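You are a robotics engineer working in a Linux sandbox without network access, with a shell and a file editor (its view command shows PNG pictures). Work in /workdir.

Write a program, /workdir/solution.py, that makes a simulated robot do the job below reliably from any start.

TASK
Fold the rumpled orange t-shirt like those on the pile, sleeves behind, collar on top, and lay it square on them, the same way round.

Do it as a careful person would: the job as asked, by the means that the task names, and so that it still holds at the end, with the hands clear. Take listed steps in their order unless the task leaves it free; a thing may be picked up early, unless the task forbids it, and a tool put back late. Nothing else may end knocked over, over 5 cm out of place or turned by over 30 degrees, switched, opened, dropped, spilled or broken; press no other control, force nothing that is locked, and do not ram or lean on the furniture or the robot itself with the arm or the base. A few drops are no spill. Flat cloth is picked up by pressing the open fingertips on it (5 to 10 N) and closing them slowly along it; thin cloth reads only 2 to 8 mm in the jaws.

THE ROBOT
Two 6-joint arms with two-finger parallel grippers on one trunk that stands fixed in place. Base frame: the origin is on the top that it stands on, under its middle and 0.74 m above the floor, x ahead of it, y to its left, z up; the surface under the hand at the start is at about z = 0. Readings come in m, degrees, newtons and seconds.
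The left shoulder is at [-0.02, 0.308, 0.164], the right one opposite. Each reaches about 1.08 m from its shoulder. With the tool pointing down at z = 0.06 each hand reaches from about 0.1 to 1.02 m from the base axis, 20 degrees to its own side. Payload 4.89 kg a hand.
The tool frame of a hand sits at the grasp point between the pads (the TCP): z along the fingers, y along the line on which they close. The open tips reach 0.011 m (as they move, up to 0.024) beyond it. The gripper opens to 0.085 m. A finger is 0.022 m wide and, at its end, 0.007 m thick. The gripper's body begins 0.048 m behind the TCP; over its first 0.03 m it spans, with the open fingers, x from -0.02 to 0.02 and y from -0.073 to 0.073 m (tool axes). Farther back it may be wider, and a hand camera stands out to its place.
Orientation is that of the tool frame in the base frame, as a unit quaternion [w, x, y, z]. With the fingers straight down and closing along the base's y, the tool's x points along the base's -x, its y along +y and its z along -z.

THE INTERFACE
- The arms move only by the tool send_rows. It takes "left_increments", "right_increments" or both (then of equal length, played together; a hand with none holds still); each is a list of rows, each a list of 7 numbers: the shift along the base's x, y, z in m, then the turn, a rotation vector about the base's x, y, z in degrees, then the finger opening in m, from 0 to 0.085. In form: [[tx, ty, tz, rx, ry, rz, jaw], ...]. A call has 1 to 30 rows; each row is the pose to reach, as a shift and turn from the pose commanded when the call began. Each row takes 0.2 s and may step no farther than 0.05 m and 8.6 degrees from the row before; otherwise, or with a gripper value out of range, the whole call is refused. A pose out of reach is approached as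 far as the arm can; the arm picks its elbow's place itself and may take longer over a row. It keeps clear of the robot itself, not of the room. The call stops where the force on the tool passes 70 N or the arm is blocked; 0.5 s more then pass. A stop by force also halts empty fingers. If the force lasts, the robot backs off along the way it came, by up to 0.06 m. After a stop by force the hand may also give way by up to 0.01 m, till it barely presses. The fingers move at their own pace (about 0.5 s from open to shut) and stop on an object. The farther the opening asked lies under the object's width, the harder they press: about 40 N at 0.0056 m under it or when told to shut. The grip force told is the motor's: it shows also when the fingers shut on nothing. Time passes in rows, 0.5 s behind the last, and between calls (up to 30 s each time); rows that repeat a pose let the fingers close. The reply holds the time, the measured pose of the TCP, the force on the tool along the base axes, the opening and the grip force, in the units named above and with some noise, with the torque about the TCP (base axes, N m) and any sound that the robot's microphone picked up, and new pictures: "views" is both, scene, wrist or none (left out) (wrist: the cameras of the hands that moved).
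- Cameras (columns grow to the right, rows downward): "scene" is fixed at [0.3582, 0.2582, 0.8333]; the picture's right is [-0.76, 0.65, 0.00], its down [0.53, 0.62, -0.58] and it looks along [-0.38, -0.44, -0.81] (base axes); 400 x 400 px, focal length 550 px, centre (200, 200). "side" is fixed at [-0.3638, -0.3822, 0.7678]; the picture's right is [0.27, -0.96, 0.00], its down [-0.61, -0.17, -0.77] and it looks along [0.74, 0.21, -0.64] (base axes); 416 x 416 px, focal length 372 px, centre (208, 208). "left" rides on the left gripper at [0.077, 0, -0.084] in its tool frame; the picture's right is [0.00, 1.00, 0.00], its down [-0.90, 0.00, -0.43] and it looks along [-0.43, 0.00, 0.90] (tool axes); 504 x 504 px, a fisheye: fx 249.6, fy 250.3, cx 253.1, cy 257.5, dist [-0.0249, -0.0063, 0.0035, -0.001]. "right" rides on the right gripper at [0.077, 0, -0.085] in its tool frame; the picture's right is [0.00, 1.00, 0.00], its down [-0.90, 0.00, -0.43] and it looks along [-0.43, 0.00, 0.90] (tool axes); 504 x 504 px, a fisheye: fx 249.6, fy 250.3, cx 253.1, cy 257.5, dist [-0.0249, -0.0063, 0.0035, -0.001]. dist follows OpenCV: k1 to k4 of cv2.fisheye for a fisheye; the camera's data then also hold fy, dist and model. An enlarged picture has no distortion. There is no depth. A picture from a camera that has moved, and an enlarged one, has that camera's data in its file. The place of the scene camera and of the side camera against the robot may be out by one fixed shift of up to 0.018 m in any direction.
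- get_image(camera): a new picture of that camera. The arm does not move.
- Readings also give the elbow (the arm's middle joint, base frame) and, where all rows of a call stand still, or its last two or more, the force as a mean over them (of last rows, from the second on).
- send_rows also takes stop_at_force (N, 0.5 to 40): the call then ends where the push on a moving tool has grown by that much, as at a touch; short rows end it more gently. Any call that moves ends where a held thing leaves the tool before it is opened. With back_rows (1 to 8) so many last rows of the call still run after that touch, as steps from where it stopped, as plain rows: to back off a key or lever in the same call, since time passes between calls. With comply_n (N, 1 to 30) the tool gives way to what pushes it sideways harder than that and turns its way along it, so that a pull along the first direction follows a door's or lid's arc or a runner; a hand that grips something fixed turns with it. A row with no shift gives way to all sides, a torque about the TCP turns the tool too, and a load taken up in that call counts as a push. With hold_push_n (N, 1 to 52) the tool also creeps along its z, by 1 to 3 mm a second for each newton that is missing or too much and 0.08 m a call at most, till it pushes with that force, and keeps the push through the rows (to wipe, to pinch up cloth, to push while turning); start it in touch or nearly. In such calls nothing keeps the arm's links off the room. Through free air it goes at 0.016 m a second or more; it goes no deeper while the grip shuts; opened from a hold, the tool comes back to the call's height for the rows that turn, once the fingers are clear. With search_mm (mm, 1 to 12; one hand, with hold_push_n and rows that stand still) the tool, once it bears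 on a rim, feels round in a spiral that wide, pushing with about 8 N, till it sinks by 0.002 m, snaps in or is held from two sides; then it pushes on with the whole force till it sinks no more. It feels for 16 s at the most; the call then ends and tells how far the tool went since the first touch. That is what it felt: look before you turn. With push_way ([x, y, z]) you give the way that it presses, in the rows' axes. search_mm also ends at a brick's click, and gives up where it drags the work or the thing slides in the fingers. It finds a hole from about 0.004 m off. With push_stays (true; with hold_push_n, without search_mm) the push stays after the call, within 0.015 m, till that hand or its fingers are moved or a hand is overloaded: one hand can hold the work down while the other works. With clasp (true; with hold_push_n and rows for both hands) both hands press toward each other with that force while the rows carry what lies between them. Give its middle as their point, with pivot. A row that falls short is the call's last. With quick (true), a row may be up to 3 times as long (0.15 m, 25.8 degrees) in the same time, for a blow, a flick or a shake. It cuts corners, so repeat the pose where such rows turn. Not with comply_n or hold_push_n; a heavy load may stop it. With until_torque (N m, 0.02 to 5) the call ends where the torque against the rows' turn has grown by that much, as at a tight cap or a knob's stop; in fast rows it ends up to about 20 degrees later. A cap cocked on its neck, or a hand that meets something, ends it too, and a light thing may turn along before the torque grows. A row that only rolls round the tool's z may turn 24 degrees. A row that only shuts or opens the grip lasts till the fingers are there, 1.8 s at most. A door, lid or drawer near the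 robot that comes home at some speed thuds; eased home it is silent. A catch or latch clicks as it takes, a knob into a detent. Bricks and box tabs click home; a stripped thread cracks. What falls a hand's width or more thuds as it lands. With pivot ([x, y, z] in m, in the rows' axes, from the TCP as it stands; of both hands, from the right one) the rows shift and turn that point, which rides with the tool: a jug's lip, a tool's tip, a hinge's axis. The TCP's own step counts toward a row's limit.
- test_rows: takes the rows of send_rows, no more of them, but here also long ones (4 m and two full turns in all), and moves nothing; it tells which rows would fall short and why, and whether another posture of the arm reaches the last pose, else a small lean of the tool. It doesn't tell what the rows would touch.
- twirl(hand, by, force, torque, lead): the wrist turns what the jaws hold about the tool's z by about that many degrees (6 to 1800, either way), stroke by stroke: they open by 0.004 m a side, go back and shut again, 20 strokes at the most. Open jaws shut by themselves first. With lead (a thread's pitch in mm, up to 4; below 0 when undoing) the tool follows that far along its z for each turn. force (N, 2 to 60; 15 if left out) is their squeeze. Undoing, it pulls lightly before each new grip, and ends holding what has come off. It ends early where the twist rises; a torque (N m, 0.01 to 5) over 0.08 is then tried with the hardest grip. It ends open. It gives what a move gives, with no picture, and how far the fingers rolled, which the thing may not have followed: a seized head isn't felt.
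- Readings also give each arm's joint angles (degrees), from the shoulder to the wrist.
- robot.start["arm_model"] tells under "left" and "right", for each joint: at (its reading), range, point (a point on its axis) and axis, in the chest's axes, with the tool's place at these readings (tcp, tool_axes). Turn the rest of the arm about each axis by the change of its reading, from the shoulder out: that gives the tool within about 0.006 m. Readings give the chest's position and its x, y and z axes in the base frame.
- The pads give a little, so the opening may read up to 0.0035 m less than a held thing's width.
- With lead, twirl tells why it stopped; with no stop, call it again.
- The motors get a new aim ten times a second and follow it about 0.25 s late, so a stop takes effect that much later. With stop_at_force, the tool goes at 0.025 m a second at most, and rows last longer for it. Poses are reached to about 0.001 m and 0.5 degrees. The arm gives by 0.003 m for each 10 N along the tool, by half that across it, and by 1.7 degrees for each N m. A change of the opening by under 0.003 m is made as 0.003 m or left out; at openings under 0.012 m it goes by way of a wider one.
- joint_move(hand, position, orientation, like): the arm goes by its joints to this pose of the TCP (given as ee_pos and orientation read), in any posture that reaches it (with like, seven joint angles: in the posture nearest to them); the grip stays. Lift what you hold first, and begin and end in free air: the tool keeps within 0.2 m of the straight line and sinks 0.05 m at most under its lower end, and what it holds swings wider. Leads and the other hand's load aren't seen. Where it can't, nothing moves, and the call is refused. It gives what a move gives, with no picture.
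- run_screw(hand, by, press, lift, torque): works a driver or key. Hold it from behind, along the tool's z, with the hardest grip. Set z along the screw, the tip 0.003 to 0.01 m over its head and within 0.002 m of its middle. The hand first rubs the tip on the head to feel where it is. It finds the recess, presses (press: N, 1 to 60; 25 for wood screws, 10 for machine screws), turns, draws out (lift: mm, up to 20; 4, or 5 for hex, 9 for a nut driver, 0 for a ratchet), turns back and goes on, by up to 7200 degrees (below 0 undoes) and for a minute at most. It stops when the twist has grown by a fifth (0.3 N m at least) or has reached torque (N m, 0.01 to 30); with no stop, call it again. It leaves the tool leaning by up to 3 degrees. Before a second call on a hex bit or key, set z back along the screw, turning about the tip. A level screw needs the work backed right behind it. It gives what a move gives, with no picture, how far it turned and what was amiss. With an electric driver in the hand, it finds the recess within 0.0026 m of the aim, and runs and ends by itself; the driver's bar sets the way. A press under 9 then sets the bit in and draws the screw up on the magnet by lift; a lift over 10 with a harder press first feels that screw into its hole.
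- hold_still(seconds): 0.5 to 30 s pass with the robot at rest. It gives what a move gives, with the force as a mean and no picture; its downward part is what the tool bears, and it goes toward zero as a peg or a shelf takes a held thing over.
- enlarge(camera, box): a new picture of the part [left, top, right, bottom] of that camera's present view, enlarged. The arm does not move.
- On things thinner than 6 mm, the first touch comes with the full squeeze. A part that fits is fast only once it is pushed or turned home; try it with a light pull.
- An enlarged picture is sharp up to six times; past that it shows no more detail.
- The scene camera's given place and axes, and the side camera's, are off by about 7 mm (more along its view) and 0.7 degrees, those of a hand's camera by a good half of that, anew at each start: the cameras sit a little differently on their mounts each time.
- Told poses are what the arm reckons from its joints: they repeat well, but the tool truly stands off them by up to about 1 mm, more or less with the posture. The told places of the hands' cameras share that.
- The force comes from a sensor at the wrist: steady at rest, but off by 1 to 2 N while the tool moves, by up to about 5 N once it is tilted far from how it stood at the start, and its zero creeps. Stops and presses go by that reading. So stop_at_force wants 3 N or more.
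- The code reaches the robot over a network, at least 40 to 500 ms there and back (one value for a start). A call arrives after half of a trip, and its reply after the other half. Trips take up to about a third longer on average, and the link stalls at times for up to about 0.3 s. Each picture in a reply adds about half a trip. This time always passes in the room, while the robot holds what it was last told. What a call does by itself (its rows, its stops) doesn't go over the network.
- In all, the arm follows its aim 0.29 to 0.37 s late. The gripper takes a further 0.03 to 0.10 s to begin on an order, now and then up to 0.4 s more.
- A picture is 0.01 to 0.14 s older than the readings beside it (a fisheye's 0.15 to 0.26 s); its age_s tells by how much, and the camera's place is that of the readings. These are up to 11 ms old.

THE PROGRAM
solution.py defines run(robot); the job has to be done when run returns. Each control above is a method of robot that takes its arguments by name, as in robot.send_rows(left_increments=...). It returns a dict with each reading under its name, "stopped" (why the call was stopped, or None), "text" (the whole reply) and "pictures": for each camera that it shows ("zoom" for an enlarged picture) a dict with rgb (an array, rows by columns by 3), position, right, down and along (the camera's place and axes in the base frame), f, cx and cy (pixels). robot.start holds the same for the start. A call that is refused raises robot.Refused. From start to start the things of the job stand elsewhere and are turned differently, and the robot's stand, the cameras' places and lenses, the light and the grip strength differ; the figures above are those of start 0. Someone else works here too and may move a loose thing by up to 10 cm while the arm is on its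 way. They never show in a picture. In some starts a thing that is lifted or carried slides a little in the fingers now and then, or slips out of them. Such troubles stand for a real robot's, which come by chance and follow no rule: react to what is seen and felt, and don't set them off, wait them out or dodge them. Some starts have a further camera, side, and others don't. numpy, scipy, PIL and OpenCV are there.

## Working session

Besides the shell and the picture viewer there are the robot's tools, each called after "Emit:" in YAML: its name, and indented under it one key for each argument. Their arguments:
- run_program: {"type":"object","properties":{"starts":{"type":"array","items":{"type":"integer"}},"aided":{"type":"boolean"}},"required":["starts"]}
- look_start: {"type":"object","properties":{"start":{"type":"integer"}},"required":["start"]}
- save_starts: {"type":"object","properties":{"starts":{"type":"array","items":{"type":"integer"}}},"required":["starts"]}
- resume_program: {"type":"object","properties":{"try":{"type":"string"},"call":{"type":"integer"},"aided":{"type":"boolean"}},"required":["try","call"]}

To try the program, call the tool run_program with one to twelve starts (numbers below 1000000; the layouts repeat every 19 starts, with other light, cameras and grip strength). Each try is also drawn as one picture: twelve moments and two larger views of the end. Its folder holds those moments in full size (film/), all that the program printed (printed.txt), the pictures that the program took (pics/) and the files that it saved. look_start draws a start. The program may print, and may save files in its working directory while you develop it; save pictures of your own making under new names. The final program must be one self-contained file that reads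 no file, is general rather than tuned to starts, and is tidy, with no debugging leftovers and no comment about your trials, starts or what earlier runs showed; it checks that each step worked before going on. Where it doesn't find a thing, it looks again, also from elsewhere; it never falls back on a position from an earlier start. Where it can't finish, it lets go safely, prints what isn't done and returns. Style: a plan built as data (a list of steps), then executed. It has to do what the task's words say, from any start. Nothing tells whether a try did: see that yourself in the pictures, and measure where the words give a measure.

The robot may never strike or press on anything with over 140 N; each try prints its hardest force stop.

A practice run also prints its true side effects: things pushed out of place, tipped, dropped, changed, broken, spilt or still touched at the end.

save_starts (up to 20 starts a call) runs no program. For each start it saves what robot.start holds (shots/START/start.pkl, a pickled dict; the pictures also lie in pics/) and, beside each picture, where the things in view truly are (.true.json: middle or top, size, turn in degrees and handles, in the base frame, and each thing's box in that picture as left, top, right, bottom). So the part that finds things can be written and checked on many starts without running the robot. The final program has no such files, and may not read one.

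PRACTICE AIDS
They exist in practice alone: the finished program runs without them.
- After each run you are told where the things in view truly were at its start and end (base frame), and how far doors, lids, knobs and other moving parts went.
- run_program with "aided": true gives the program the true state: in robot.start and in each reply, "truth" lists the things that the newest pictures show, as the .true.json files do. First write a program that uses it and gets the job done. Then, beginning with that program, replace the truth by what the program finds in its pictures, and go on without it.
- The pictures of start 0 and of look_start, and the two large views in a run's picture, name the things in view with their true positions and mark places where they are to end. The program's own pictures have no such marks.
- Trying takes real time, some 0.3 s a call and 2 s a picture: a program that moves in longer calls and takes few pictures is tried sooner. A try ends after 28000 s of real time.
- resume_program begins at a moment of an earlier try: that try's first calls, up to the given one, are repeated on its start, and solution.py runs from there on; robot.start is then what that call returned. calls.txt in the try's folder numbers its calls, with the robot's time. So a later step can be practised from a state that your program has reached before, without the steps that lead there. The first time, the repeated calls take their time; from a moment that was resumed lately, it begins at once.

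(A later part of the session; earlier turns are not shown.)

```bash
cd /workdir; cat src/e_job.py | head -420
```

```text
# ---------------------------------------------------------------- the job

AXIS = 103.0                  # the heading from hem to neck at which both hands reach all of the spread shirt
LEVEL = np.zeros(2)
CAMERA_OFFSET = 0.077
BEND = 0.009                  # the cloth that a fold's rounding takes
PILE_MARGIN = 0.008           # the pile is met this far outside its top's outline
PILE_SLANT = 0.008            # its lowest shirt lies this much farther toward the collars than its top one
BASE_ROOM = 0.04              # the sliding pile is kept this far from the arm's base
SPRING = 0.002                # each side fold opens by about this much
COLLAR = 0.01                 # the collar's points stand this far out of a folded shirt's rectangle
TAPER = 0.01                  # the hem is folded this much narrower a side, since it opens most when the shirt is carried


def by_hand(*pinches):
    """Shares one or two pinches out between the hands."""
    if len(pinches) == 1:
        return {"left" if pinches[0].spot[1] > -0.3 else "right": pinches[0]}
    return dict(zip(HANDS, sorted(pinches, key=lambda pinch: -pinch.spot @ toward(55))))


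def arc(start, end, rise, landing, lean, twist=0.0):
    """The ways that roll a pinched edge over from start to end, the fingers at last pointing back at the fold."""
    back = unit(start - end)
    return [Way(at(start + (end - start) * (1 - np.cos(t)) / 2, 0.01 + (landing - 0.01) * t / np.pi + rise * np.sin(t)),
                twist * t / np.pi, liked=tuple(back * lean * min(1, t / 2.5)), speed=0.16) for t in np.radians([40, 75, 110, 145, 180])]


class Job:
    """What is known of the table, and the steps that work on it."""

    def __init__(self, robot):
        self.robot, self.arms = robot, Arms(robot)
        self.camera_shift = {hand: np.zeros(3) for hand in HANDS}
        self.pile = self.print_place = self.home = self.offset = None
        self.cloth = self.shirt = self.packet = self.top = self.neck_place = self.sleeve = None
        self.tried_corners = []

    # ---- looking

    def parked(self, hand):
        spot = (self.arms.room.wall - 0.26, 0.12, 0.3) if hand == "left" else (self.arms.room.wall - 0.22, -0.76, 0.22)
        return Way(np.array(spot), 0.0, LEVEL, WIDE_OPEN)

    def picture(self, hand):
        picture = self.robot.get_image(camera=hand)["pictures"][hand]
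        return {**picture, "position": picture["position"] + self.arms.rotation(hand).apply(self.camera_shift[hand])}

    @staticmethod
    def above(spot, height=0.3, yaw=0.0):
        """The pose that puts a hand's camera over a spot."""
        return Way(at(spot + CAMERA_OFFSET * toward(yaw), height), yaw, None, WIDE_OPEN)

    def note_pile(self, pile):
        self.pile = pile
        self.arms.room.boxes["pile"] = (pile.origin, pile.turn - 90, at(pile.size / 2 + PILE_MARGIN, PILE_HEIGHT - 0.008))

    def find_pile(self, spots):
        """Looks down on one spot after the other until the pile shows squarely under the camera."""
        spots = list(spots)
        for _ in range(len(spots) + 3):
            if not spots:
                break
            spot = spots.pop(0)
            self.arms.travel({"right": self.above(spot, 0.28)})
            view = TopView(self.picture("right"), PILE_HEIGHT)
            for patch in view.patches():
                pile = patch.whole and patch.folded()
                if pile and (self.packet is None or np.linalg.norm(pile.origin - self.packet.origin) > 0.1):
                    self.note_pile(pile)
                    self.print_place = pile.local(patch.printed.mean(0))
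                    if np.linalg.norm(pile.origin - spot) < 0.04:
                        return
                    spots.insert(0, pile.origin)
                    break
        raise Setback("the pile is not to be seen")

    def calibrate(self):
        """Sees the pile with the right camera turned two ways, and so finds how far it sits off its told place."""
        places, turns = [], []
        for yaw in (0.0, -160.0):
            self.arms.travel({"right": self.above(self.pile.origin, 0.36, yaw)})
            piles = [patch.folded() for patch in TopView(self.picture("right"), PILE_HEIGHT).patches()]
            places += [pile.origin for pile in piles if pile and np.linalg.norm(pile.origin - self.pile.origin) < 0.03]
            turns.append(self.arms.rotation("right").as_matrix()[:2, :2])
        if len(places) == 2:
            self.camera_shift["right"][:2] += np.linalg.solve(turns[0] - turns[1], places[1] - places[0])

    def look(self, hand="right", spot=None):
        """Finds the shirt's outline from above; where it is cut off or missing, looks again from elsewhere."""
        wall = self.arms.room.wall
        spots = [np.array([wall - 0.3, -0.26]) if spot is None else spot, np.array([0.2, -0.12]), np.array([0.33, -0.5])]
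        for _ in range(4):
            if not spots:
                break
            goals = {hand: self.above(spots.pop(0), 0.35)}
            other = HANDS[hand == "left"]
            if other not in self.arms.holding:
                goals[other] = self.parked(other)
            self.arms.travel(goals)
            patches = TopView(self.picture(hand), CLOTH_HEIGHT).patches(self.pile)
            if patches and (patches[0].whole or self.arms.holding):
                self.cloth = patches[0]
                return self.cloth
            if patches:
                spots.insert(0, patches[0].middle)
        raise Setback("the shirt is not to be seen")

    def survey(self):
        views = [TopView(self.robot.start["pictures"][hand], 0) for hand in HANDS]
        walls = [wall for wall in (view.wall() for view in views) if wall is not None]
        room = self.arms.room
        room.wall = float(np.mean(walls)) + 0.003 if walls else 0.75
        self.arms.travel({"left": self.above((room.wall - 0.27, -0.04)), "right": self.above((0.14, -0.66), 0.28)})
        view = TopView(self.picture("left"), 0)
        for name, near, far, height in (("clutter", 0.39, 0.27, 0.145), ("tall clutter", 0.14, 0.0, 0.24)):
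            edge = view.clear_until(room.wall - near, room.wall - max(far, 0.04))
            room.boxes[name] = (np.array([room.wall - (near + far) / 2, edge + 0.3]), 0, np.array([(near - far) / 2, 0.3, height]))
        self.neck_place = np.array([min(0.3, room.wall - 0.315), min(-0.015, room.boxes["clutter"][0][1] - 0.3 - 0.04)])
        self.find_pile(np.array([(0.14, -0.66), (0.35, -0.75), (0.35, -0.45)]))
        self.calibrate()

    # ---- spreading

    def best_corners(self):
        """The corners to lift the shirt by, the best first: if its place is known, the sleeve that brings it down on its face."""
        cloth, hem = self.cloth, self.cloth.hem()
        sleeve = self.sleeve if hem is None else hem.world((-0.25 if cloth.face_up else 0.25, 0.3))

        def merit(corner):
            place, angle, out = corner
            tried = sum(np.linalg.norm(place - other) < 0.06 for other in self.tried_corners[-3:])
            if sleeve is not None:
                return -np.linalg.norm(place - sleeve) - 0.15 * tried
            return np.linalg.norm(place - cloth.middle) - angle / 2500 + 0.03 * toward(45) @ toward(out) - 0.15 * tried

        return [(place, heading(toward(out) + unit(place - cloth.middle))) for place, _, out in sorted(cloth.corners(), key=merit)[::-1]]

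    def drag_out(self):
        """Lifts the shirt by a corner with the left hand and trails it out; returns the end that hung lowest."""
        arms = self.arms
        landing, end = np.array([0.17, -0.11]), np.array([arms.room.wall - 0.07, -0.37])
        drag = unit(end - landing)
        arms.travel({"right": self.parked("right")})
        for tip, out in self.best_corners():
            spot, across = tip - 0.033 * toward(out), out + 38
            turn = nearest_turn(heading(drag) + 180 - across, 0)
            pinch = Pinch(spot, across, slack=1, force=5, later=[
                Way(at(spot, 0.18), 0), Way(at(landing - 0.02 * drag, 0.48), turn),
                Way(at(landing + 0.03 * drag, 0.41), turn), Way(at(end, 0.05), turn)])
            if arms.can_pinch("left", pinch):
                break
        else:
            raise Setback("no corner of the shirt is within reach")
        self.tried_corners.append(tip)
        self.sleeve = None
        arms.pinch({"left": pinch}, self.cloth.middle)
        arms.carry({"left": pinch.later})
        cloth = self.look("right", np.array([0.2, -0.24]))
        return cloth.outline[np.linalg.norm(cloth.outline - end, axis=1).argmax()], turn

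    def stretch(self, tip, turn):
        """With the left hand holding on, takes another corner with the right and lays the shirt stretched between them."""
        arms, wall = self.arms, self.arms.room.wall
        end = arms.tip("left")[:2]
        spot = tip + 0.004 * unit(end - tip)
        held, line = np.array([wall - 0.05, -0.27]), toward(15)
        slack = min(0.4, np.linalg.norm(end - tip))
        raised = [Way(at(spot, 0.13), 0), Way(at(held - slack * line, 0.36), 30, np.array([-26.0, 0]))]
        later = [Way(at(held - 0.43 * line, 0.33), 30), Way(at((wall - 0.52, -0.1), 0.02), 30)]
        arms.pinch({"right": Pinch(spot, heading(end - tip) + 127, later=raised + later, force=5)}, self.cloth.middle)
        arms.carry({"left": [Way(at(end, 0.13)), Way(at(held, 0.36), turn + 25)], "right": raised})
        pose = arms.pose("right")
        arms.play({"right": np.array([[*pose.tip - at(pull * line, 0), pose.yaw, *pose.lean, 0]
                                      for pull in np.linspace(0, 0.445 - slack, 7)[1:]])}, stop_at_force=3)
        span = np.linalg.norm(arms.tip("left") - arms.tip("right")) - 0.008
        frame = Frame(np.array([wall - 0.32, self.neck_place[1] - 0.03]), AXIS)
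        ends = {"left": (held, frame.world((span / 2, 0))), "right": (held - span * line, frame.world((-span / 2, 0)))}
        arms.carry({hand: [Way(at(a + 0.1 * (b - a), 0.29)), Way(at(b, 0.12)), Way(at(b, 0.015))] for hand, (a, b) in ends.items()})
        arms.let_go(hands=["right"])
        self.look()

    def shake_out(self):
        """Stretches the shirt between two of its corners; unless the hem then shows, also from the one that trails."""
        self.look("right", np.array([0.22, -0.17]))
        far, turn = self.drag_out()
        print("   trail %.3f" % np.linalg.norm(far - self.arms.tip("left")[:2]))  # DEV
        if np.linalg.norm(far - self.arms.tip("left")[:2]) < 0.33:
            raise Setback("the shirt does not come open")
        self.stretch(far, turn)
        if not self.hem_shows():
            self.stretch(min([corner[0] for corner in self.cloth.corners()] or self.cloth.outline,
                             key=lambda place: place @ toward(AXIS - 30)), turn)
        self.tried_corners.append(self.arms.tip("left")[:2])
        self.arms.let_go()
        self.look()

    def hem_shows(self):
        hem = self.cloth.hem(AXIS)
        return hem is not None and abs(nearest_turn(hem.turn - AXIS, 0)) < 18

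    def take_and_carry(self, *pinches):
        pinches = by_hand(*pinches)
        for idle in set(HANDS) - set(pinches):
            self.arms.travel({idle: self.parked(idle)})
        self.arms.pinch(pinches, self.cloth.middle)
        self.arms.carry({hand: pinch.later for hand, pinch in pinches.items()})

    def spread(self):
        """Lifts the shirt clear by its hem and lays it out at full length, its neck first."""
        hem = self.cloth.hem(AXIS)
        goal, turn = Frame(self.neck_place, AXIS), nearest_turn(AXIS - hem.turn, 0)
        pinches = []
        for side in (-1, 1):
            spot = hem.world((side * (hem.size[0] / 2 - 0.015), 0.008))
            u = side * min(0.134, hem.size[0] / 2 - 0.018)
            top = goal.world((u, -0.015))
            pinches.append(Pinch(spot, hem.turn - 90, slack=45, later=[
                Way(at(spot + (top - spot) / 4, 0.2), 0), Way(at(top, 0.45), turn),
                Way(at(goal.world((u, -0.035)), 0.42), turn, speed=0.1), Way(at(goal.world((u, -0.385)), 0.05), turn),
                Way(at(goal.world((u, -0.425)), 0.012), turn, speed=0.15)]))
        self.take_and_carry(*pinches)
        self.arms.let_go()
        self.look()

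    def measure(self, turn):
        """Finds the neck, and the hem's distance from it along the heading."""
        neck, misfit = self.cloth.neck(Frame(self.cloth.middle, turn))
        frame = Frame(neck, turn)
        self.shirt = Slab(neck, turn, np.array([2 * HALF_BODY, -self.cloth.reach(frame, 1, -1, -0.035, 0.035)]))
        return misfit < 0.002 and self.shirt.size[1] > SHIRT_LENGTH - 0.02

    def sides(self, low=-0.39, high=-0.24):
        return np.array([self.cloth.reach(self.shirt, 0, side, low, high) for side in (-1, 1)])

    def lies_flat(self):
        hem = self.cloth.hem(AXIS)
        if hem is None or self.cloth.face_up or not self.measure(hem.turn):
            return False
        self.measure(self.shirt.turn + np.degrees(self.sides().mean() / 0.315))
        self.sleeve = self.shirt.world((0.25, -0.06))
        return np.ptp(self.sides()) > 2 * HALF_BODY - 0.04

    # ---- folding

    def fold_line(self, v):
        """How far from the shirt's middle the side folds run, at a length from the neck."""
        return self.pile.size[0] / 2 - SPRING + TAPER * min(0, v + 0.12) / 0.3

    def overhang(self, side, low, high):
        """How far the shirt lies beyond a side's fold line, at the most, between two lengths from the neck."""
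        return max(side * self.cloth.reach(self.shirt, 0, side, v, v + 0.02) - self.fold_line(v) for v in np.arange(low, high, 0.02))

    def fold_side(self, side):
        """Folds in what lies beyond one side's fold line: the hem's corner, the sleeve, or both at once."""
        shirt, cloth = self.shirt, self.cloth
        takes = []
        if self.overhang(side, 0.015 - shirt.size[1], -0.3) > 0.018:
            u = cloth.reach(shirt, 0, side, 0.015 - shirt.size[1], 0.05 - shirt.size[1])
            takes.append((u, cloth.reach(shirt, 1, -1, *sorted((u - side * 0.055, u - side * 0.015))) + 0.016, 0.017))
        if not takes or self.overhang(side, -0.2, -0.05) > 0.018:
            takes.append((*cloth.outermost(shirt, side, -0.105 if takes else -0.3, -0.05), 0.026))
        slant = (self.fold_line(-0.2) - self.fold_line(-0.4)) / 0.2
        beyond = self.overhang(-side, -0.2, -0.07)
        amends = np.clip(beyond - 0.007, 0, 0.01) if beyond < 0.03 else 0
        pinches = []
        for u, v, landing in takes:
            line = self.fold_line(v) - amends
            flap = side * u - 0.023 - line
            spot = shirt.world((u - side * 0.008, v))
            end = shirt.world((side * (line - flap + BEND), v + 2 * flap * slant * (v < -0.3)))
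            pinches.append(Pinch(spot, shirt.turn - 90, slack=40 if v < -0.3 else 20, opening=0.03,
                                 later=arc(spot, end, np.clip(0.55 * flap, 0.02, 0.06), landing, 48)))
        self.take_and_carry(*pinches)
        self.arms.let_go(0.03, -side * 0.03 * shirt.axes[0])
        self.look()

    def lies_long(self):
        return not self.cloth.face_up and self.measure(self.shirt.turn)

    def sides_folded(self, *sides):
        if not self.lies_long():
            return False
        print("   reaches", [[round(1000 * side * self.cloth.reach(self.shirt, 0, side, v, v + 0.03)) for v in np.arange(-0.41, -0.05, 0.04)] for side in sides], "line %.3f length %.3f" % (self.fold_line(0), self.shirt.size[1]))  # DEV
        return max(self.overhang(side, 0.015 - self.shirt.size[1], -0.05) for side in sides) < 0.022

    def fold_up(self):
        """Folds the hem up to the shoulders."""
        self.measure(self.shirt.turn + np.degrees(self.sides(-0.41, -0.3).mean() / 0.355))
        shirt, line = self.shirt, -self.pile.size[1] - COLLAR
        pinches = []
        for side, edge in zip((-1, 1), self.sides(-0.41, -0.37)):
            hem = self.cloth.reach(shirt, 1, -1, edge - side * 0.02 - 0.012, edge - side * 0.02 + 0.012)
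            flap = line - hem - 0.028
            spot = shirt.world((edge - side * 0.013, hem + 0.014))
            end = shirt.world((edge - side * 0.02, line + flap - 1.5 * BEND))
            pinches.append(Pinch(spot, shirt.turn + side * 38, slack=4, height=0.005, opening=0.036, force=7, thinnest=0.002,
                                 later=arc(spot, end, 0.14, 0.028, 35, twist=-side * 70)))
        self.take_and_carry(*pinches)
        self.arms.let_go(0.036, 0.025 * shirt.axes[1])
        self.look(spot=shirt.world((0, -0.11)))

    def is_packet(self):
        """Whether the shirt is a neat packet of the pile's size; notes it, turned along the line that halves it."""
        slab, fill = self.cloth.slab(self.shirt.turn)
        low, high = (np.mean([self.cloth.reach(slab, 0, side, v - 0.02, v + 0.02) for side in (-1, 1)]) for v in (-0.06, 0.06))
        self.packet = Slab(slab.world(((low + high) / 2, 0)), slab.turn - np.degrees((high - low) / 0.12), slab.size)
        print("   packet", self.shirt.local(self.packet.origin).round(3), round(self.packet.turn - self.shirt.turn, 1), self.packet.size.round(3), round(fill, 2))  # DEV
        return fill > 0.85 and np.abs(slab.size - self.pile.size).max() < 0.035

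    # ---- stacking

    def push(self, origin, facing, shift):
        """A push for the pile at origin: where the fingers touch so that they aim at its middle, their facing, the shift."""
        normal = self.home.axes @ toward(facing)
        depth = np.abs(normal) @ self.home.size / 2 - normal[1] * PILE_SLANT
        return origin - shift * depth / (shift @ toward(facing)), facing, shift

    def room_at_base(self, origins):
        """The least room between the right arm's base and the pile, were it at these places."""
        beyond = np.abs((base_of("right") - origins) @ self.home.axes.T) - self.home.size / 2 - PILE_MARGIN
        return np.linalg.norm(np.maximum(beyond, 0), axis=1).min() - RADII[0]

    def next_push(self, goal):
        """The first push of the easiest route to the goal: one nearly square to a side, or two on neighbouring sides."""
        origin, way = self.pile.origin, goal - self.pile.origin
        facing = nearest_turn(self.home.turn, heading(way), 90)
        skew = nearest_turn(heading(way) - facing, 0)
        routes = [[(facing, way)]] if abs(skew) < 15 or np.linalg.norm(way) < 0.06 and abs(skew) < 25 else []
        for sides in permutations((facing, facing + np.copysign(90, skew))):
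            for skews in product(range(-21, 22, 7), repeat=2):
                directions = toward(np.add(sides, skews)).T
                lengths = np.linalg.solve(directions.T, way)
                if lengths.min() > 0:
                    routes.append(list(zip(sides, directions * lengths[:, None])))

        wanted = min(BASE_ROOM, self.room_at_base(np.array([origin, goal])))

        def cost(route):
            starts = (origin, origin + route[0][1])
            return sum(1 + self.arms.pushing_pose("right", *self.push(start, side, shift))[1]
                       + (nearest_turn(heading(shift) - side, 0) / 12) ** 2
                       + (max(0, wanted - self.room_at_base(np.linspace(start, start + shift, 15))) / 0.003) ** 2
                       for start, (side, shift) in zip(starts, route))

        return self.push(origin, *min(routes, key=cost)[0])

    def slide_pile(self, goal, tolerance, look):
        """Slides the pile to the goal by its lowest shirt, looking at it after each push."""
        self.arms.travel({"left": self.parked("left")})
        for _ in range(6):
            if np.linalg.norm(goal - self.pile.origin) < tolerance:
                return
            del self.arms.room.boxes["pile"]
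            push = self.next_push(goal)
            if self.arms.pushing_pose("right", *push)[1] > 60 and np.linalg.norm(goal - self.pile.origin) < 0.035:
                return self.note_pile(self.pile)
            try:
                self.arms.slide("right", *push)
            finally:
                self.note_pile(replace(self.pile, origin=self.pile.origin + push[2]))
            look()

    @property
    def work_place(self):
        return np.array([min(0.385, self.arms.room.wall - 0.225 - 0.001 * max(0, self.home.turn)), self.neck_place[1] - 0.45])

    def look_at_pile(self):
        self.find_pile([self.pile.origin])

    def fetch_pile(self):
        """Slides the pile out to where both hands reach it."""
        self.look_at_pile()
        self.home = self.home or self.pile
        self.slide_pile(self.work_place, 0.02, self.look_at_pile)
        self.look(spot=self.packet.origin)

    def pile_at_hand(self):
        return np.linalg.norm(self.pile.origin - self.work_place) < 0.05 and self.is_packet()

    def stack(self):
        """Lifts the packet by the corners of its fold, through all layers, and lays it over the pile, collar first."""
        packet, pile = self.packet, self.pile
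        length, turn = packet.size[1], nearest_turn(pile.turn + 180 - packet.turn, 0)
        first, last = pile.size[1] / 2 + 0.05, 0.039 - length / 2
        pinches = []
        for side in (-1, 1):
            u = self.cloth.reach(packet, 0, side, 0.015 - length / 2, 0.045 - length / 2) - side * 0.018
            v = self.cloth.reach(packet, 1, -1, u - side * 0.006 - 0.01, u - side * 0.006 + 0.01) + 0.012
            lift = [Way(at(packet.world((u, v + length * share)), z), 0)
                    for share, z in ((0.12, 0.09), (0.5, 0.18), (0.9, length + 0.03), (0.9, length + PILE_HEIGHT + 0.035))]
            lay = [Way(at(pile.world((-u, first + (last - first) * share)), PILE_HEIGHT + z), turn, speed=speed)
                   for share, z, speed in ((0, length + 0.035, SPEED), (0.04, length - 0.01, 0.1), (0.5, 0.55 * length, 0.1),
                                           (0.9, 0.044, 0.1), (1, 0.024, 0.1))]
            pinches.append(Pinch(packet.world((u, v)), packet.turn, slack=6, height=0.005, opening=0.05, force=10,
                                 thinnest=0.0045, later=lift + lay))
        self.sleeve = None
        self.take_and_carry(*pinches)
        self.arms.tip_over(-0.03 * pile.axes[1])
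        self.look_at_stack()

    def look_at_stack(self):
        self.arms.travel({"left": self.parked("left"), "right": self.above(self.pile.origin, 0.28)})
        patches = TopView(self.picture("right"), PILE_HEIGHT + 0.015).patches()
        if not patches:
            raise Setback("the pile is not to be seen")
        self.top = min(patches, key=lambda patch: np.linalg.norm(patch.middle - self.pile.origin))

    def lies_square(self):
        """Whether the shirt keeps within the pile's edges and shows its print where the one under it does."""
        uv = self.pile.local(self.top.outline)
        print("   top", uv.min(0).round(3), uv.max(0).round(3), "pile", (self.pile.size / 2).round(3), "print", (self.pile.local(self.top.printed.mean(0)) - self.print_place).round(3) if self.top.face_up else None)  # DEV
        return self.top.face_up and (np.abs(uv).max(0) - self.pile.size / 2).max() < 0.026 \
            and np.abs(self.pile.local(self.top.printed.mean(0)) - self.print_place).max() < 0.024

    def return_pile(self):
        """Slides the pile back to where it stood, following it by the shirt that lies on it."""
        self.look_at_stack()
```

```bash
cd /workdir; sed -n 418,480p src/e_job.py; cat src/d_see.py; cat dev/tail.py dev/e19.py dev/e22.py
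```

```text
    def return_pile(self):
        """Slides the pile back to where it stood, following it by the shirt that lies on it."""
        self.look_at_stack()
        self.follow()
        self.slide_pile(self.home.origin, 0.015, lambda: (self.look_at_stack(), self.follow()))

    def follow(self):
        """Keeps track of the covered pile by the shirt on it."""
        cover = self.top.slab(self.pile.turn)[0]
        if self.offset is None:
            self.offset = (cover.local(self.pile.origin), self.pile.turn - cover.turn)
        self.note_pile(replace(self.pile, origin=cover.world(self.offset[0]), turn=cover.turn + self.offset[1]))

    def pile_is_home(self):
        print("   home", (self.pile.origin - self.home.origin).round(3), round(self.pile.turn - self.home.turn))  # DEV
        return np.linalg.norm(self.pile.origin - self.home.origin) < 0.035

    def withdraw(self):
        self.arms.break_off()
        self.arms.travel({hand: self.parked(hand) for hand in HANDS})

    # ---- starting afresh

    def carry_off(self):
        """Takes the shirt from over the pile back to the bare table, in the hand that holds most of it."""
        arms = self.arms
        hand = max(arms.holding, key=lambda h: arms.reading[h + "_width"])
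        for other in set(arms.holding) - {hand}:
            arms.let_go(hands=[other])
            arms.travel({other: self.parked(other)})
        landing, end = np.array([0.2, -0.2]), np.array([arms.room.wall - 0.15, -0.1])
        arms.carry({hand: [Way(at(arms.tip(hand), 0.25)), Way(at(landing, 0.5)), Way(at(landing, 0.41)), Way(at(end, 0.05))]})
        arms.let_go()
        return end

    def make_room(self):
        """Where the pile has been slid out: takes a badly laid shirt off it, and slides it back."""
        if self.home is None:
            return
        self.arms.travel({"left": self.parked("left"), "right": self.above(np.array([0.3, -0.3]), 0.35)})
        if len(TopView(self.picture("right"), CLOTH_HEIGHT).patches()) < 2:
            self.look_at_stack()
            far = max(self.top.outline, key=lambda place: np.linalg.norm(place - self.pile.origin))
            on_top = np.linalg.norm(far - self.pile.origin) < 0.2
            spot = self.pile.world((-0.06, 0.05)) if on_top else far + 0.01 * unit(self.pile.origin - far)
            self.arms.travel({"right": self.parked("right")})
            self.arms.pinch({"left": Pinch(spot, self.pile.turn, height=PILE_HEIGHT + 0.02 if on_top else 0.004)}, self.top.middle)
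            self.sleeve = self.carry_off()
        self.packet = self.offset = None
        self.look_at_pile()
        self.slide_pile(self.home.origin, 0.02, self.look_at_pile)
        self.home = None

    def recover(self):
        """Empties the hands after a setback, keeping what they carry off the pile."""
        arms = self.arms
        if self.home is not None and any(arms.tip(hand)[2] > 0.05 and arms.reading[hand + "_width"] > THINNEST_CLOTH for hand in arms.holding):
            self.carry_off()
        arms.break_off()


# ---------------------------------------------------------------- seeing

CELL = 0.002
GRID = np.stack(np.meshgrid(np.arange(-0.14, 0.8, CELL), np.arange(-1.05, 0.3, CELL), indexing="ij"), -1)
CLOTH_HEIGHT, PILE_HEIGHT = 0.005, 0.062
HALF_BODY, SHIRT_LENGTH = 0.161, 0.42
NECKLINE = np.array([(0.0, -0.016), (0.025, -0.013), (0.043, -0.006), (0.054, -0.001), (0.064, -0.011), (0.085, -0.022)])


def pixels(picture, points):
    """Where points of the room lie in a picture."""
    x, y, z = ((points - np.asarray(picture["position"])) @ np.asarray(picture[axis]) for axis in ("right", "down", "along"))
    angle = np.arctan2(np.hypot(x, y), z)
    if picture.get("model") == "fisheye":
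        radius = angle * np.polyval([*picture["dist"][::-1], 1], angle ** 2)
    else:
        radius = np.tan(np.minimum(angle, 1.2))
    scale = np.where(angle < 1.2, radius, 100) / np.maximum(np.hypot(x, y), 1e-9)
    return np.stack([picture["cx"] + picture["f"] * scale * x, picture["cy"] + picture.get("fy", picture["f"]) * scale * y], -1)


def disc(radius):
    cells = int(round(radius / CELL))
    return cv2.getStructuringElement(cv2.MORPH_ELLIPSE, (2 * cells + 1, 2 * cells + 1))


def grown(mask, radius):
    """The mask widened by the radius, or narrowed where that is negative."""
    return (cv2.dilate if radius > 0 else cv2.erode)(mask.astype(np.uint8), disc(abs(radius))) > 0


def sample(image, points):
    cells = (np.asarray(points) - GRID[0, 0]) / CELL
    return ndimage.map_coordinates(image, np.moveaxis(np.atleast_2d(cells), -1, 0), order=1, mode="nearest")


@dataclass
class Frame:
    """A place and a direction on the table: v runs along the direction, u to its right."""
    origin: np.ndarray
    turn: float

    @property
    def axes(self):
        return np.array([toward(self.turn - 90), toward(self.turn)])

    def world(self, uv):
        return self.origin + np.asarray(uv, float) @ self.axes

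    def local(self, xy):
        return (np.asarray(xy) - self.origin) @ self.axes.T


@dataclass
class Slab(Frame):
    """A rectangle about its middle, with its width and length."""
    size: np.ndarray = None


class TopView:
    """A picture laid flat on a level at the given height."""

    def __init__(self, picture, height):
        self.camera, self.height = np.asarray(picture["position"]), height
        places = pixels(picture, np.dstack([GRID, np.full(GRID.shape[:2], height)])).astype(np.float32)
        self.rgb = cv2.remap(picture["rgb"].astype(np.float32), places, None, cv2.INTER_LINEAR)
        smooth = cv2.GaussianBlur(self.rgb, (0, 0), 0.7)
        self.light = smooth.sum(2) + 1
        red, green, blue = np.moveaxis(smooth, 2, 0) / self.light
        self.redness = red - green
        self.purple = (blue - green > 0.04) & (self.redness > 0.04) & (self.light > 90)
        hue = np.degrees(np.arctan2(np.sqrt(3) * (green - blue), 2 * red - green - blue))
        vivid = (red - blue > 0.27) & (hue > 10) & (hue < 45) & (self.light > 70)
        self.orange = np.zeros_like(vivid)
        if vivid.any():
            core = grown(grown(vivid & (hue < np.median(hue[vivid]) + 7), -0.004), 0.01)
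            self.orange = core & (self.redness > 0.42 * np.median(self.redness[vivid])) & (self.light > 30)

    def shade(self, slab, top):
        """The cells that a block on the table hides from the camera."""
        corners = slab.world(np.array([(-1, -1), (-1, 1), (1, 1), (1, -1)]) * (slab.size / 2 + 0.02))
        cast = [self.camera[:2] + (corners - self.camera[:2]) * (self.camera[2] - self.height) / (self.camera[2] - z)
                for z in (0, top)]
        hull = cv2.convexHull(((np.vstack(cast) - GRID[0, 0]) / CELL)[:, ::-1].round().astype(np.int32))
        return cv2.fillConvexPoly(np.zeros(GRID.shape[:2], np.uint8), hull, 1) > 0

    def patches(self, pile=None):
        """The orange things in view, the largest first, leaving out the pile."""
        mask = self.orange if pile is None else self.orange & ~self.shade(pile, PILE_HEIGHT)
        labels, count = ndimage.label(ndimage.binary_fill_holes(mask | self.purple & grown(mask, 0.008)))
        areas = np.bincount(labels.ravel())[1:] * CELL ** 2
        return [Patch(self, labels == k + 1) for k in np.argsort(-areas) if areas[k] > 0.008]

    def wall(self):
        """How far ahead the table ends at the wall, or None."""
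        rows = GRID[:, 0, 0] > 0.4
        lit = np.where(self.light > 90, self.redness, np.nan)[rows][:, (GRID[0, :, 1] > -0.85) & (GRID[0, :, 1] < -0.1)]
        profile = np.ma.median(np.ma.masked_invalid(lit), axis=1).filled(0)
        rise = ndimage.gaussian_filter1d(profile, 1.5, order=1) / CELL
        return GRID[rows, 0, 0][rise.argmax()] if rise.max() > 1 else None

    def clear_until(self, near, far):
        """How far to the left the table is bare, or bears only the shirt, in a band of distances ahead."""
        band = (GRID[..., 0] > near) & (GRID[..., 0] < far)
        table = band & (np.abs(GRID[..., 1] + 0.15) < 0.15) & ~self.orange
        light, greyish = self.light / np.median(self.light[table]), self.redness > np.median(self.redness[table]) + 0.02
        thing = ((light < 0.53) | greyish & (light > 0.75)) & ~grown(ndimage.binary_fill_holes(self.orange), 0.025)
        taken = grown(band & thing & (GRID[..., 1] > -0.15), -0.006)
        return GRID[taken, 1].min() - 0.006 if taken.any() else GRID[0, -1, 1]


class Patch:
    """One orange thing in a top view."""

    def __init__(self, view, mask):
        self.view, self.mask = view, mask
        self.points = GRID[mask]
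        self.area, self.middle = len(self.points) * CELL ** 2, self.points.mean(0)
        inside, outside = ndimage.distance_transform_edt(mask), ndimage.distance_transform_edt(~mask)
        self.depth = ndimage.gaussian_filter((inside - outside + 0.5 - mask) * CELL, 0.8)
        contour = max(cv2.findContours(mask.astype(np.uint8), cv2.RETR_EXTERNAL, cv2.CHAIN_APPROX_NONE)[0], key=len)
        self.outline = GRID[contour[:, 0, 1], contour[:, 0, 0]]
        self.whole = (sample(ndimage.minimum_filter(view.light, 7), self.outline) < 20).mean() < 0.03
        self.printed = GRID[view.purple & mask]
        self.face_up = len(self.printed) * CELL ** 2 > 5e-5

    def corners(self, reach=0.04):
        """The outline's corners as (place, angle, outward heading), the sharpest first."""
        kernel = disc(reach) / disc(reach).sum()
        angles = 360 * sample(cv2.filter2D(self.mask.astype(np.float32), -1, kernel), self.outline)
        found = []
        for k in np.argsort(angles):
            place = self.outline[k]
            if angles[k] < 150 and all(np.linalg.norm(place - other[0]) > reach for other in found):
                near = self.points[np.linalg.norm(self.points - place, axis=1) < reach]
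                found.append((place, angles[k], heading(place - near.mean(0))))
        return found

    def slab(self, turn=None):
        """The rectangle that the patch fills, turned its long way or about as given, and how well it fills it."""
        def bounds(angle):
            return np.percentile(Frame(self.middle, angle).local(self.points[::3]), [0.7, 99.3], axis=0)
        angles = np.arange(0, 90.0) if turn is None else turn + np.arange(-25, 25, 0.5)
        areas = ndimage.gaussian_filter1d([np.ptp(bounds(angle), axis=0).prod() for angle in angles], 2, mode="nearest")
        best = angles[areas.argmin()]
        if turn is None and np.diff(np.ptp(bounds(best), axis=0))[0] < 0:
            best += 90
        frame, ends = Frame(self.middle, best), bounds(best)
        size = np.ptp(ends, axis=0) + 0.005
        return Slab(frame.world(ends.mean(0)), best, size), self.area / size.prod()

    def folded(self):
        """As a folded shirt, turned toward its collar: the print lies nearer the fold. None if it is no such thing."""
        slab, fill = self.slab()
        if fill < 0.87 or not self.face_up or not 1.1 < slab.size[1] / slab.size[0] < 1.45:
            return None
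        return replace(slab, turn=nearest_turn(slab.turn + 180 * (slab.local(self.printed.mean(0))[1] > 0), 0))

    def outermost(self, frame, side, low, high):
        """The outermost point on one side of the frame's axis between two lengths along it."""
        uv = frame.local(self.outline)
        uv = uv[(uv[:, 1] >= low) & (uv[:, 1] <= high)]
        if not len(uv):
            raise Setback("the shirt is not where it should be")
        return uv[side * uv[:, 0] > (side * uv[:, 0]).max() - 0.004].mean(0) + [side * 0.002, 0]

    def hem(self, guess=None):
        """Two neighbouring corners with a straight edge of a hem's length between them, as a Slab pointing up the shirt."""
        options = []
        for (a, angle_a, _), (b, angle_b, _) in combinations(self.corners(0.03), 2):
            width = np.linalg.norm(a - b)
            frame = Slab((a + b) / 2, heading(b - a) + 90, np.array([width, 0]))
            if frame.local(self.middle)[1] < 0:
                frame.turn += 180
            crooked = np.abs(sample(self.depth, np.linspace(a, b, 20))).mean()
            body = sample(self.depth, frame.world([(u * width, v) for u in (-0.4, 0, 0.4) for v in (0.03, 0.07)])).min()
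            if 0.24 < width < 0.35 and crooked < 0.012 and body > 0:
                doubt = crooked / 0.004 + abs(width - 0.31) / 0.03 + (abs(angle_a - 95) + abs(angle_b - 95)) / 30
                options.append((doubt + (0 if guess is None else abs(nearest_turn(frame.turn, guess) - guess) / 20), frame))
        return min(options, key=lambda option: option[0])[1] if options else None

    def neck(self, guess):
        """Fits the neckline to the outline near the guess: the place between its two points, and the misfit."""
        us = np.linspace(-0.075, 0.075, 51)
        line = np.c_[us, np.interp(np.abs(us), *NECKLINE.T)]
        top = guess.local(self.outline)[:, 1].max()

        def misses(x):
            return np.r_[sample(self.depth, Frame(x[:2], x[2]).world(line)), (x[2] - guess.turn) / 4000]

        fits = [least_squares(misses, [*guess.world([shift, top]), guess.turn], x_scale=[1, 1, 500], loss="soft_l1", f_scale=0.002)
                for shift in np.arange(-0.04, 0.05, 0.02)]
        best = min(fits, key=lambda fit: fit.cost)
        return best.x[:2], np.abs(best.fun).mean()

    def reach(self, frame, axis, sign, low, high):
        """How far the outline lies along one of the frame's axes, in the mean over a band of the other."""
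        uv = frame.local(self.outline)
        band = uv[(uv[:, 1 - axis] >= low) & (uv[:, 1 - axis] <= high), axis]
        if not len(band):
            raise Setback("the shirt is not where it should be")
        return np.median(band[sign * band > sign * (band.max() + band.min()) / 2 - 1e-6]) + sign * CELL / 2

# ================= development only
import base64, sys, builtins, pickle, re, time, traceback
def print(*a):
    with open("log.txt","a") as f: builtins.print(*a,file=f)
class Spy:
    def __init__(s,r): s.r=r; s.start=r.start; s.Refused=r.Refused; s.n=0; s.k=0; s.k0=0; s.t=0; s.side=True; s.truth=r.start.get('truth'); s.cpu=time.process_time()
    def __getattr__(s,name):
        f=getattr(s.r,name)
        def call(**kw):
            t0=time.time(); cpu=time.process_time()-s.cpu; rep=f(**kw); s.k+=1; s.t=rep.get('t',s.t)
            if rep.get('truth'): s.truth=rep['truth']
            if 'left_ee_pos' in rep and name!='get_image':
                n=max([len(v) for k,v in kw.items() if 'incr' in k] or [0])
                print(f"#{s.k} t={rep['t']:.1f} real={time.time()-t0:.0f} cpu={cpu:.1f} n={n}",*[f"{h[0].upper()} {np.round(rep[h+'_ee_pos'],3).tolist()} F{rep[h+'_ft_force']} w{rep[h+'_width']} g{rep[h+'_finger_force']}" for h in HANDS if h+'_increments' in kw or n==0],(rep['stopped'] or '')[:70])
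                for l in rep['text'].split('\n'):
                    if not re.match(r't:|(left|right)_|chest|(left |right )?joints allow|stopped in row . .(left|right) hand.: the force on the tool ch',l): print('   !',l[:200])
            for c,p in (rep.get('pictures') or {}).items():
                s.n+=1; pickle.dump((p,rep.get('truth')),open(f'p{s.n:03d}_{c}.pkl','wb')); print(f'#{s.k} pic',s.n,c,*[(t['centre'],t.get('yaw')) for t in rep.get('truth') or [] if 'folded' in t['name'] and abs(p['position'][2]-0.387)<0.02])
            s.cpu=time.process_time()
            return rep
        return call
    def mark(s,j,name):
        print('MARK',name,'call',s.k+getattr(s,'k0',0))
        st={k:((type(v).__name__,vars(v)) if isinstance(v,(Frame,Room)) else v) for k,v in vars(j).items() if k not in ('robot','arms','cloth','top')}
        st['room']=('Room',{k:v for k,v in vars(j.arms.room).items() if k!='margins'}); st['call']=s.k+getattr(s,'k0',0)
        pickle.dump((s.t,st),open(f'state_{name}.pkl','wb'))
    def restore(s):
        j=Job(s); t,st=min(pickle.loads(base64.b64decode(STATES)),key=lambda a:abs(a[0]-s.start['t'])); print('restored',t,s.start['t'])
        for k,v in st.items():
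            if isinstance(v,tuple) and isinstance(v[0],str): v=globals()[v[0]](**v[1])
            if k=='room': j.arms.room=v
            elif k=='call': s.k0=v
            else: setattr(j,k,v)
        if j.pile: j.note_pile(j.pile)
        return j
    def snap(s,*cams):
        for c in cams:
            try: s.r.get_image(camera=c); s.k+=1
            except Exception as e: print('snap',c,e)
    def shirt(s):
        return {k:np.array(v) for t in s.truth if t['name']=='orange t-shirt' for k,v in t.items()}
_plan=Arms.plan
def _spyplan(s,*a,**k):
    r=_plan(s,*a,**k)
    if r[1]<-0.002 and sys._getframe(1).f_code.co_name=='move':
        for h,ns in r[0].items():
            o=HANDS[h=='left']; on=r[0].get(o) or [s.pose(o)]*len(ns); f=lambda n:(np.array([q.tip for q in n]),np.array([q.yaw for q in n]),np.array([q.lean for q in n]))
            m=s.room.clearance(h,*f(ns),arm_shape(o,*f(on))[0]); k=m.argmin(); M=np.array(s.room.margins)[:,k]
            if m[k]<-0.002: print('   clearance %.3f'%m[k],[f.name for f in traceback.extract_stack()[-6:-2] if f.name not in ('trial','fold','run','<module>')],h,f'node {k}/{len(ns)-1}',(['joint','own','mast','other','wall','table']+list(s.room.boxes))[M.argmin()],ns[k].tip.round(2),int(ns[k].yaw),ns[k].lean.round())
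    return r
Arms.plan=_spyplan
def run(robot):
    try: trial(Spy(robot))
    except Exception: print(traceback.format_exc())

def trial(robot,fake=False):
    globals()['SETBACKS']=6
    execute(Job(robot))

def profile(j):
    a=j.pile.turn-90
    j.arms.travel({"right":Way(at(j.pile.origin+0.14*toward(a),0.15),a,-44*toward(a),WIDE_OPEN)}); j.robot.snap('right')

def trial(robot,fake=False):
    globals()['SETBACKS']=5
    j=Job(robot); h=int(1e4*sum(np.abs(robot.start['left_ee_pos']+robot.start['right_ee_pos'])))
    off=h%2; print('VARIANT',{'off':off})
    if off and not fake:
        PLAN[9:]=[Step('take off',Job.make_room),Step('shake again',Job.shake_out,lambda j:j.hem_shows() and not j.cloth.face_up)]
    execute(j)
```

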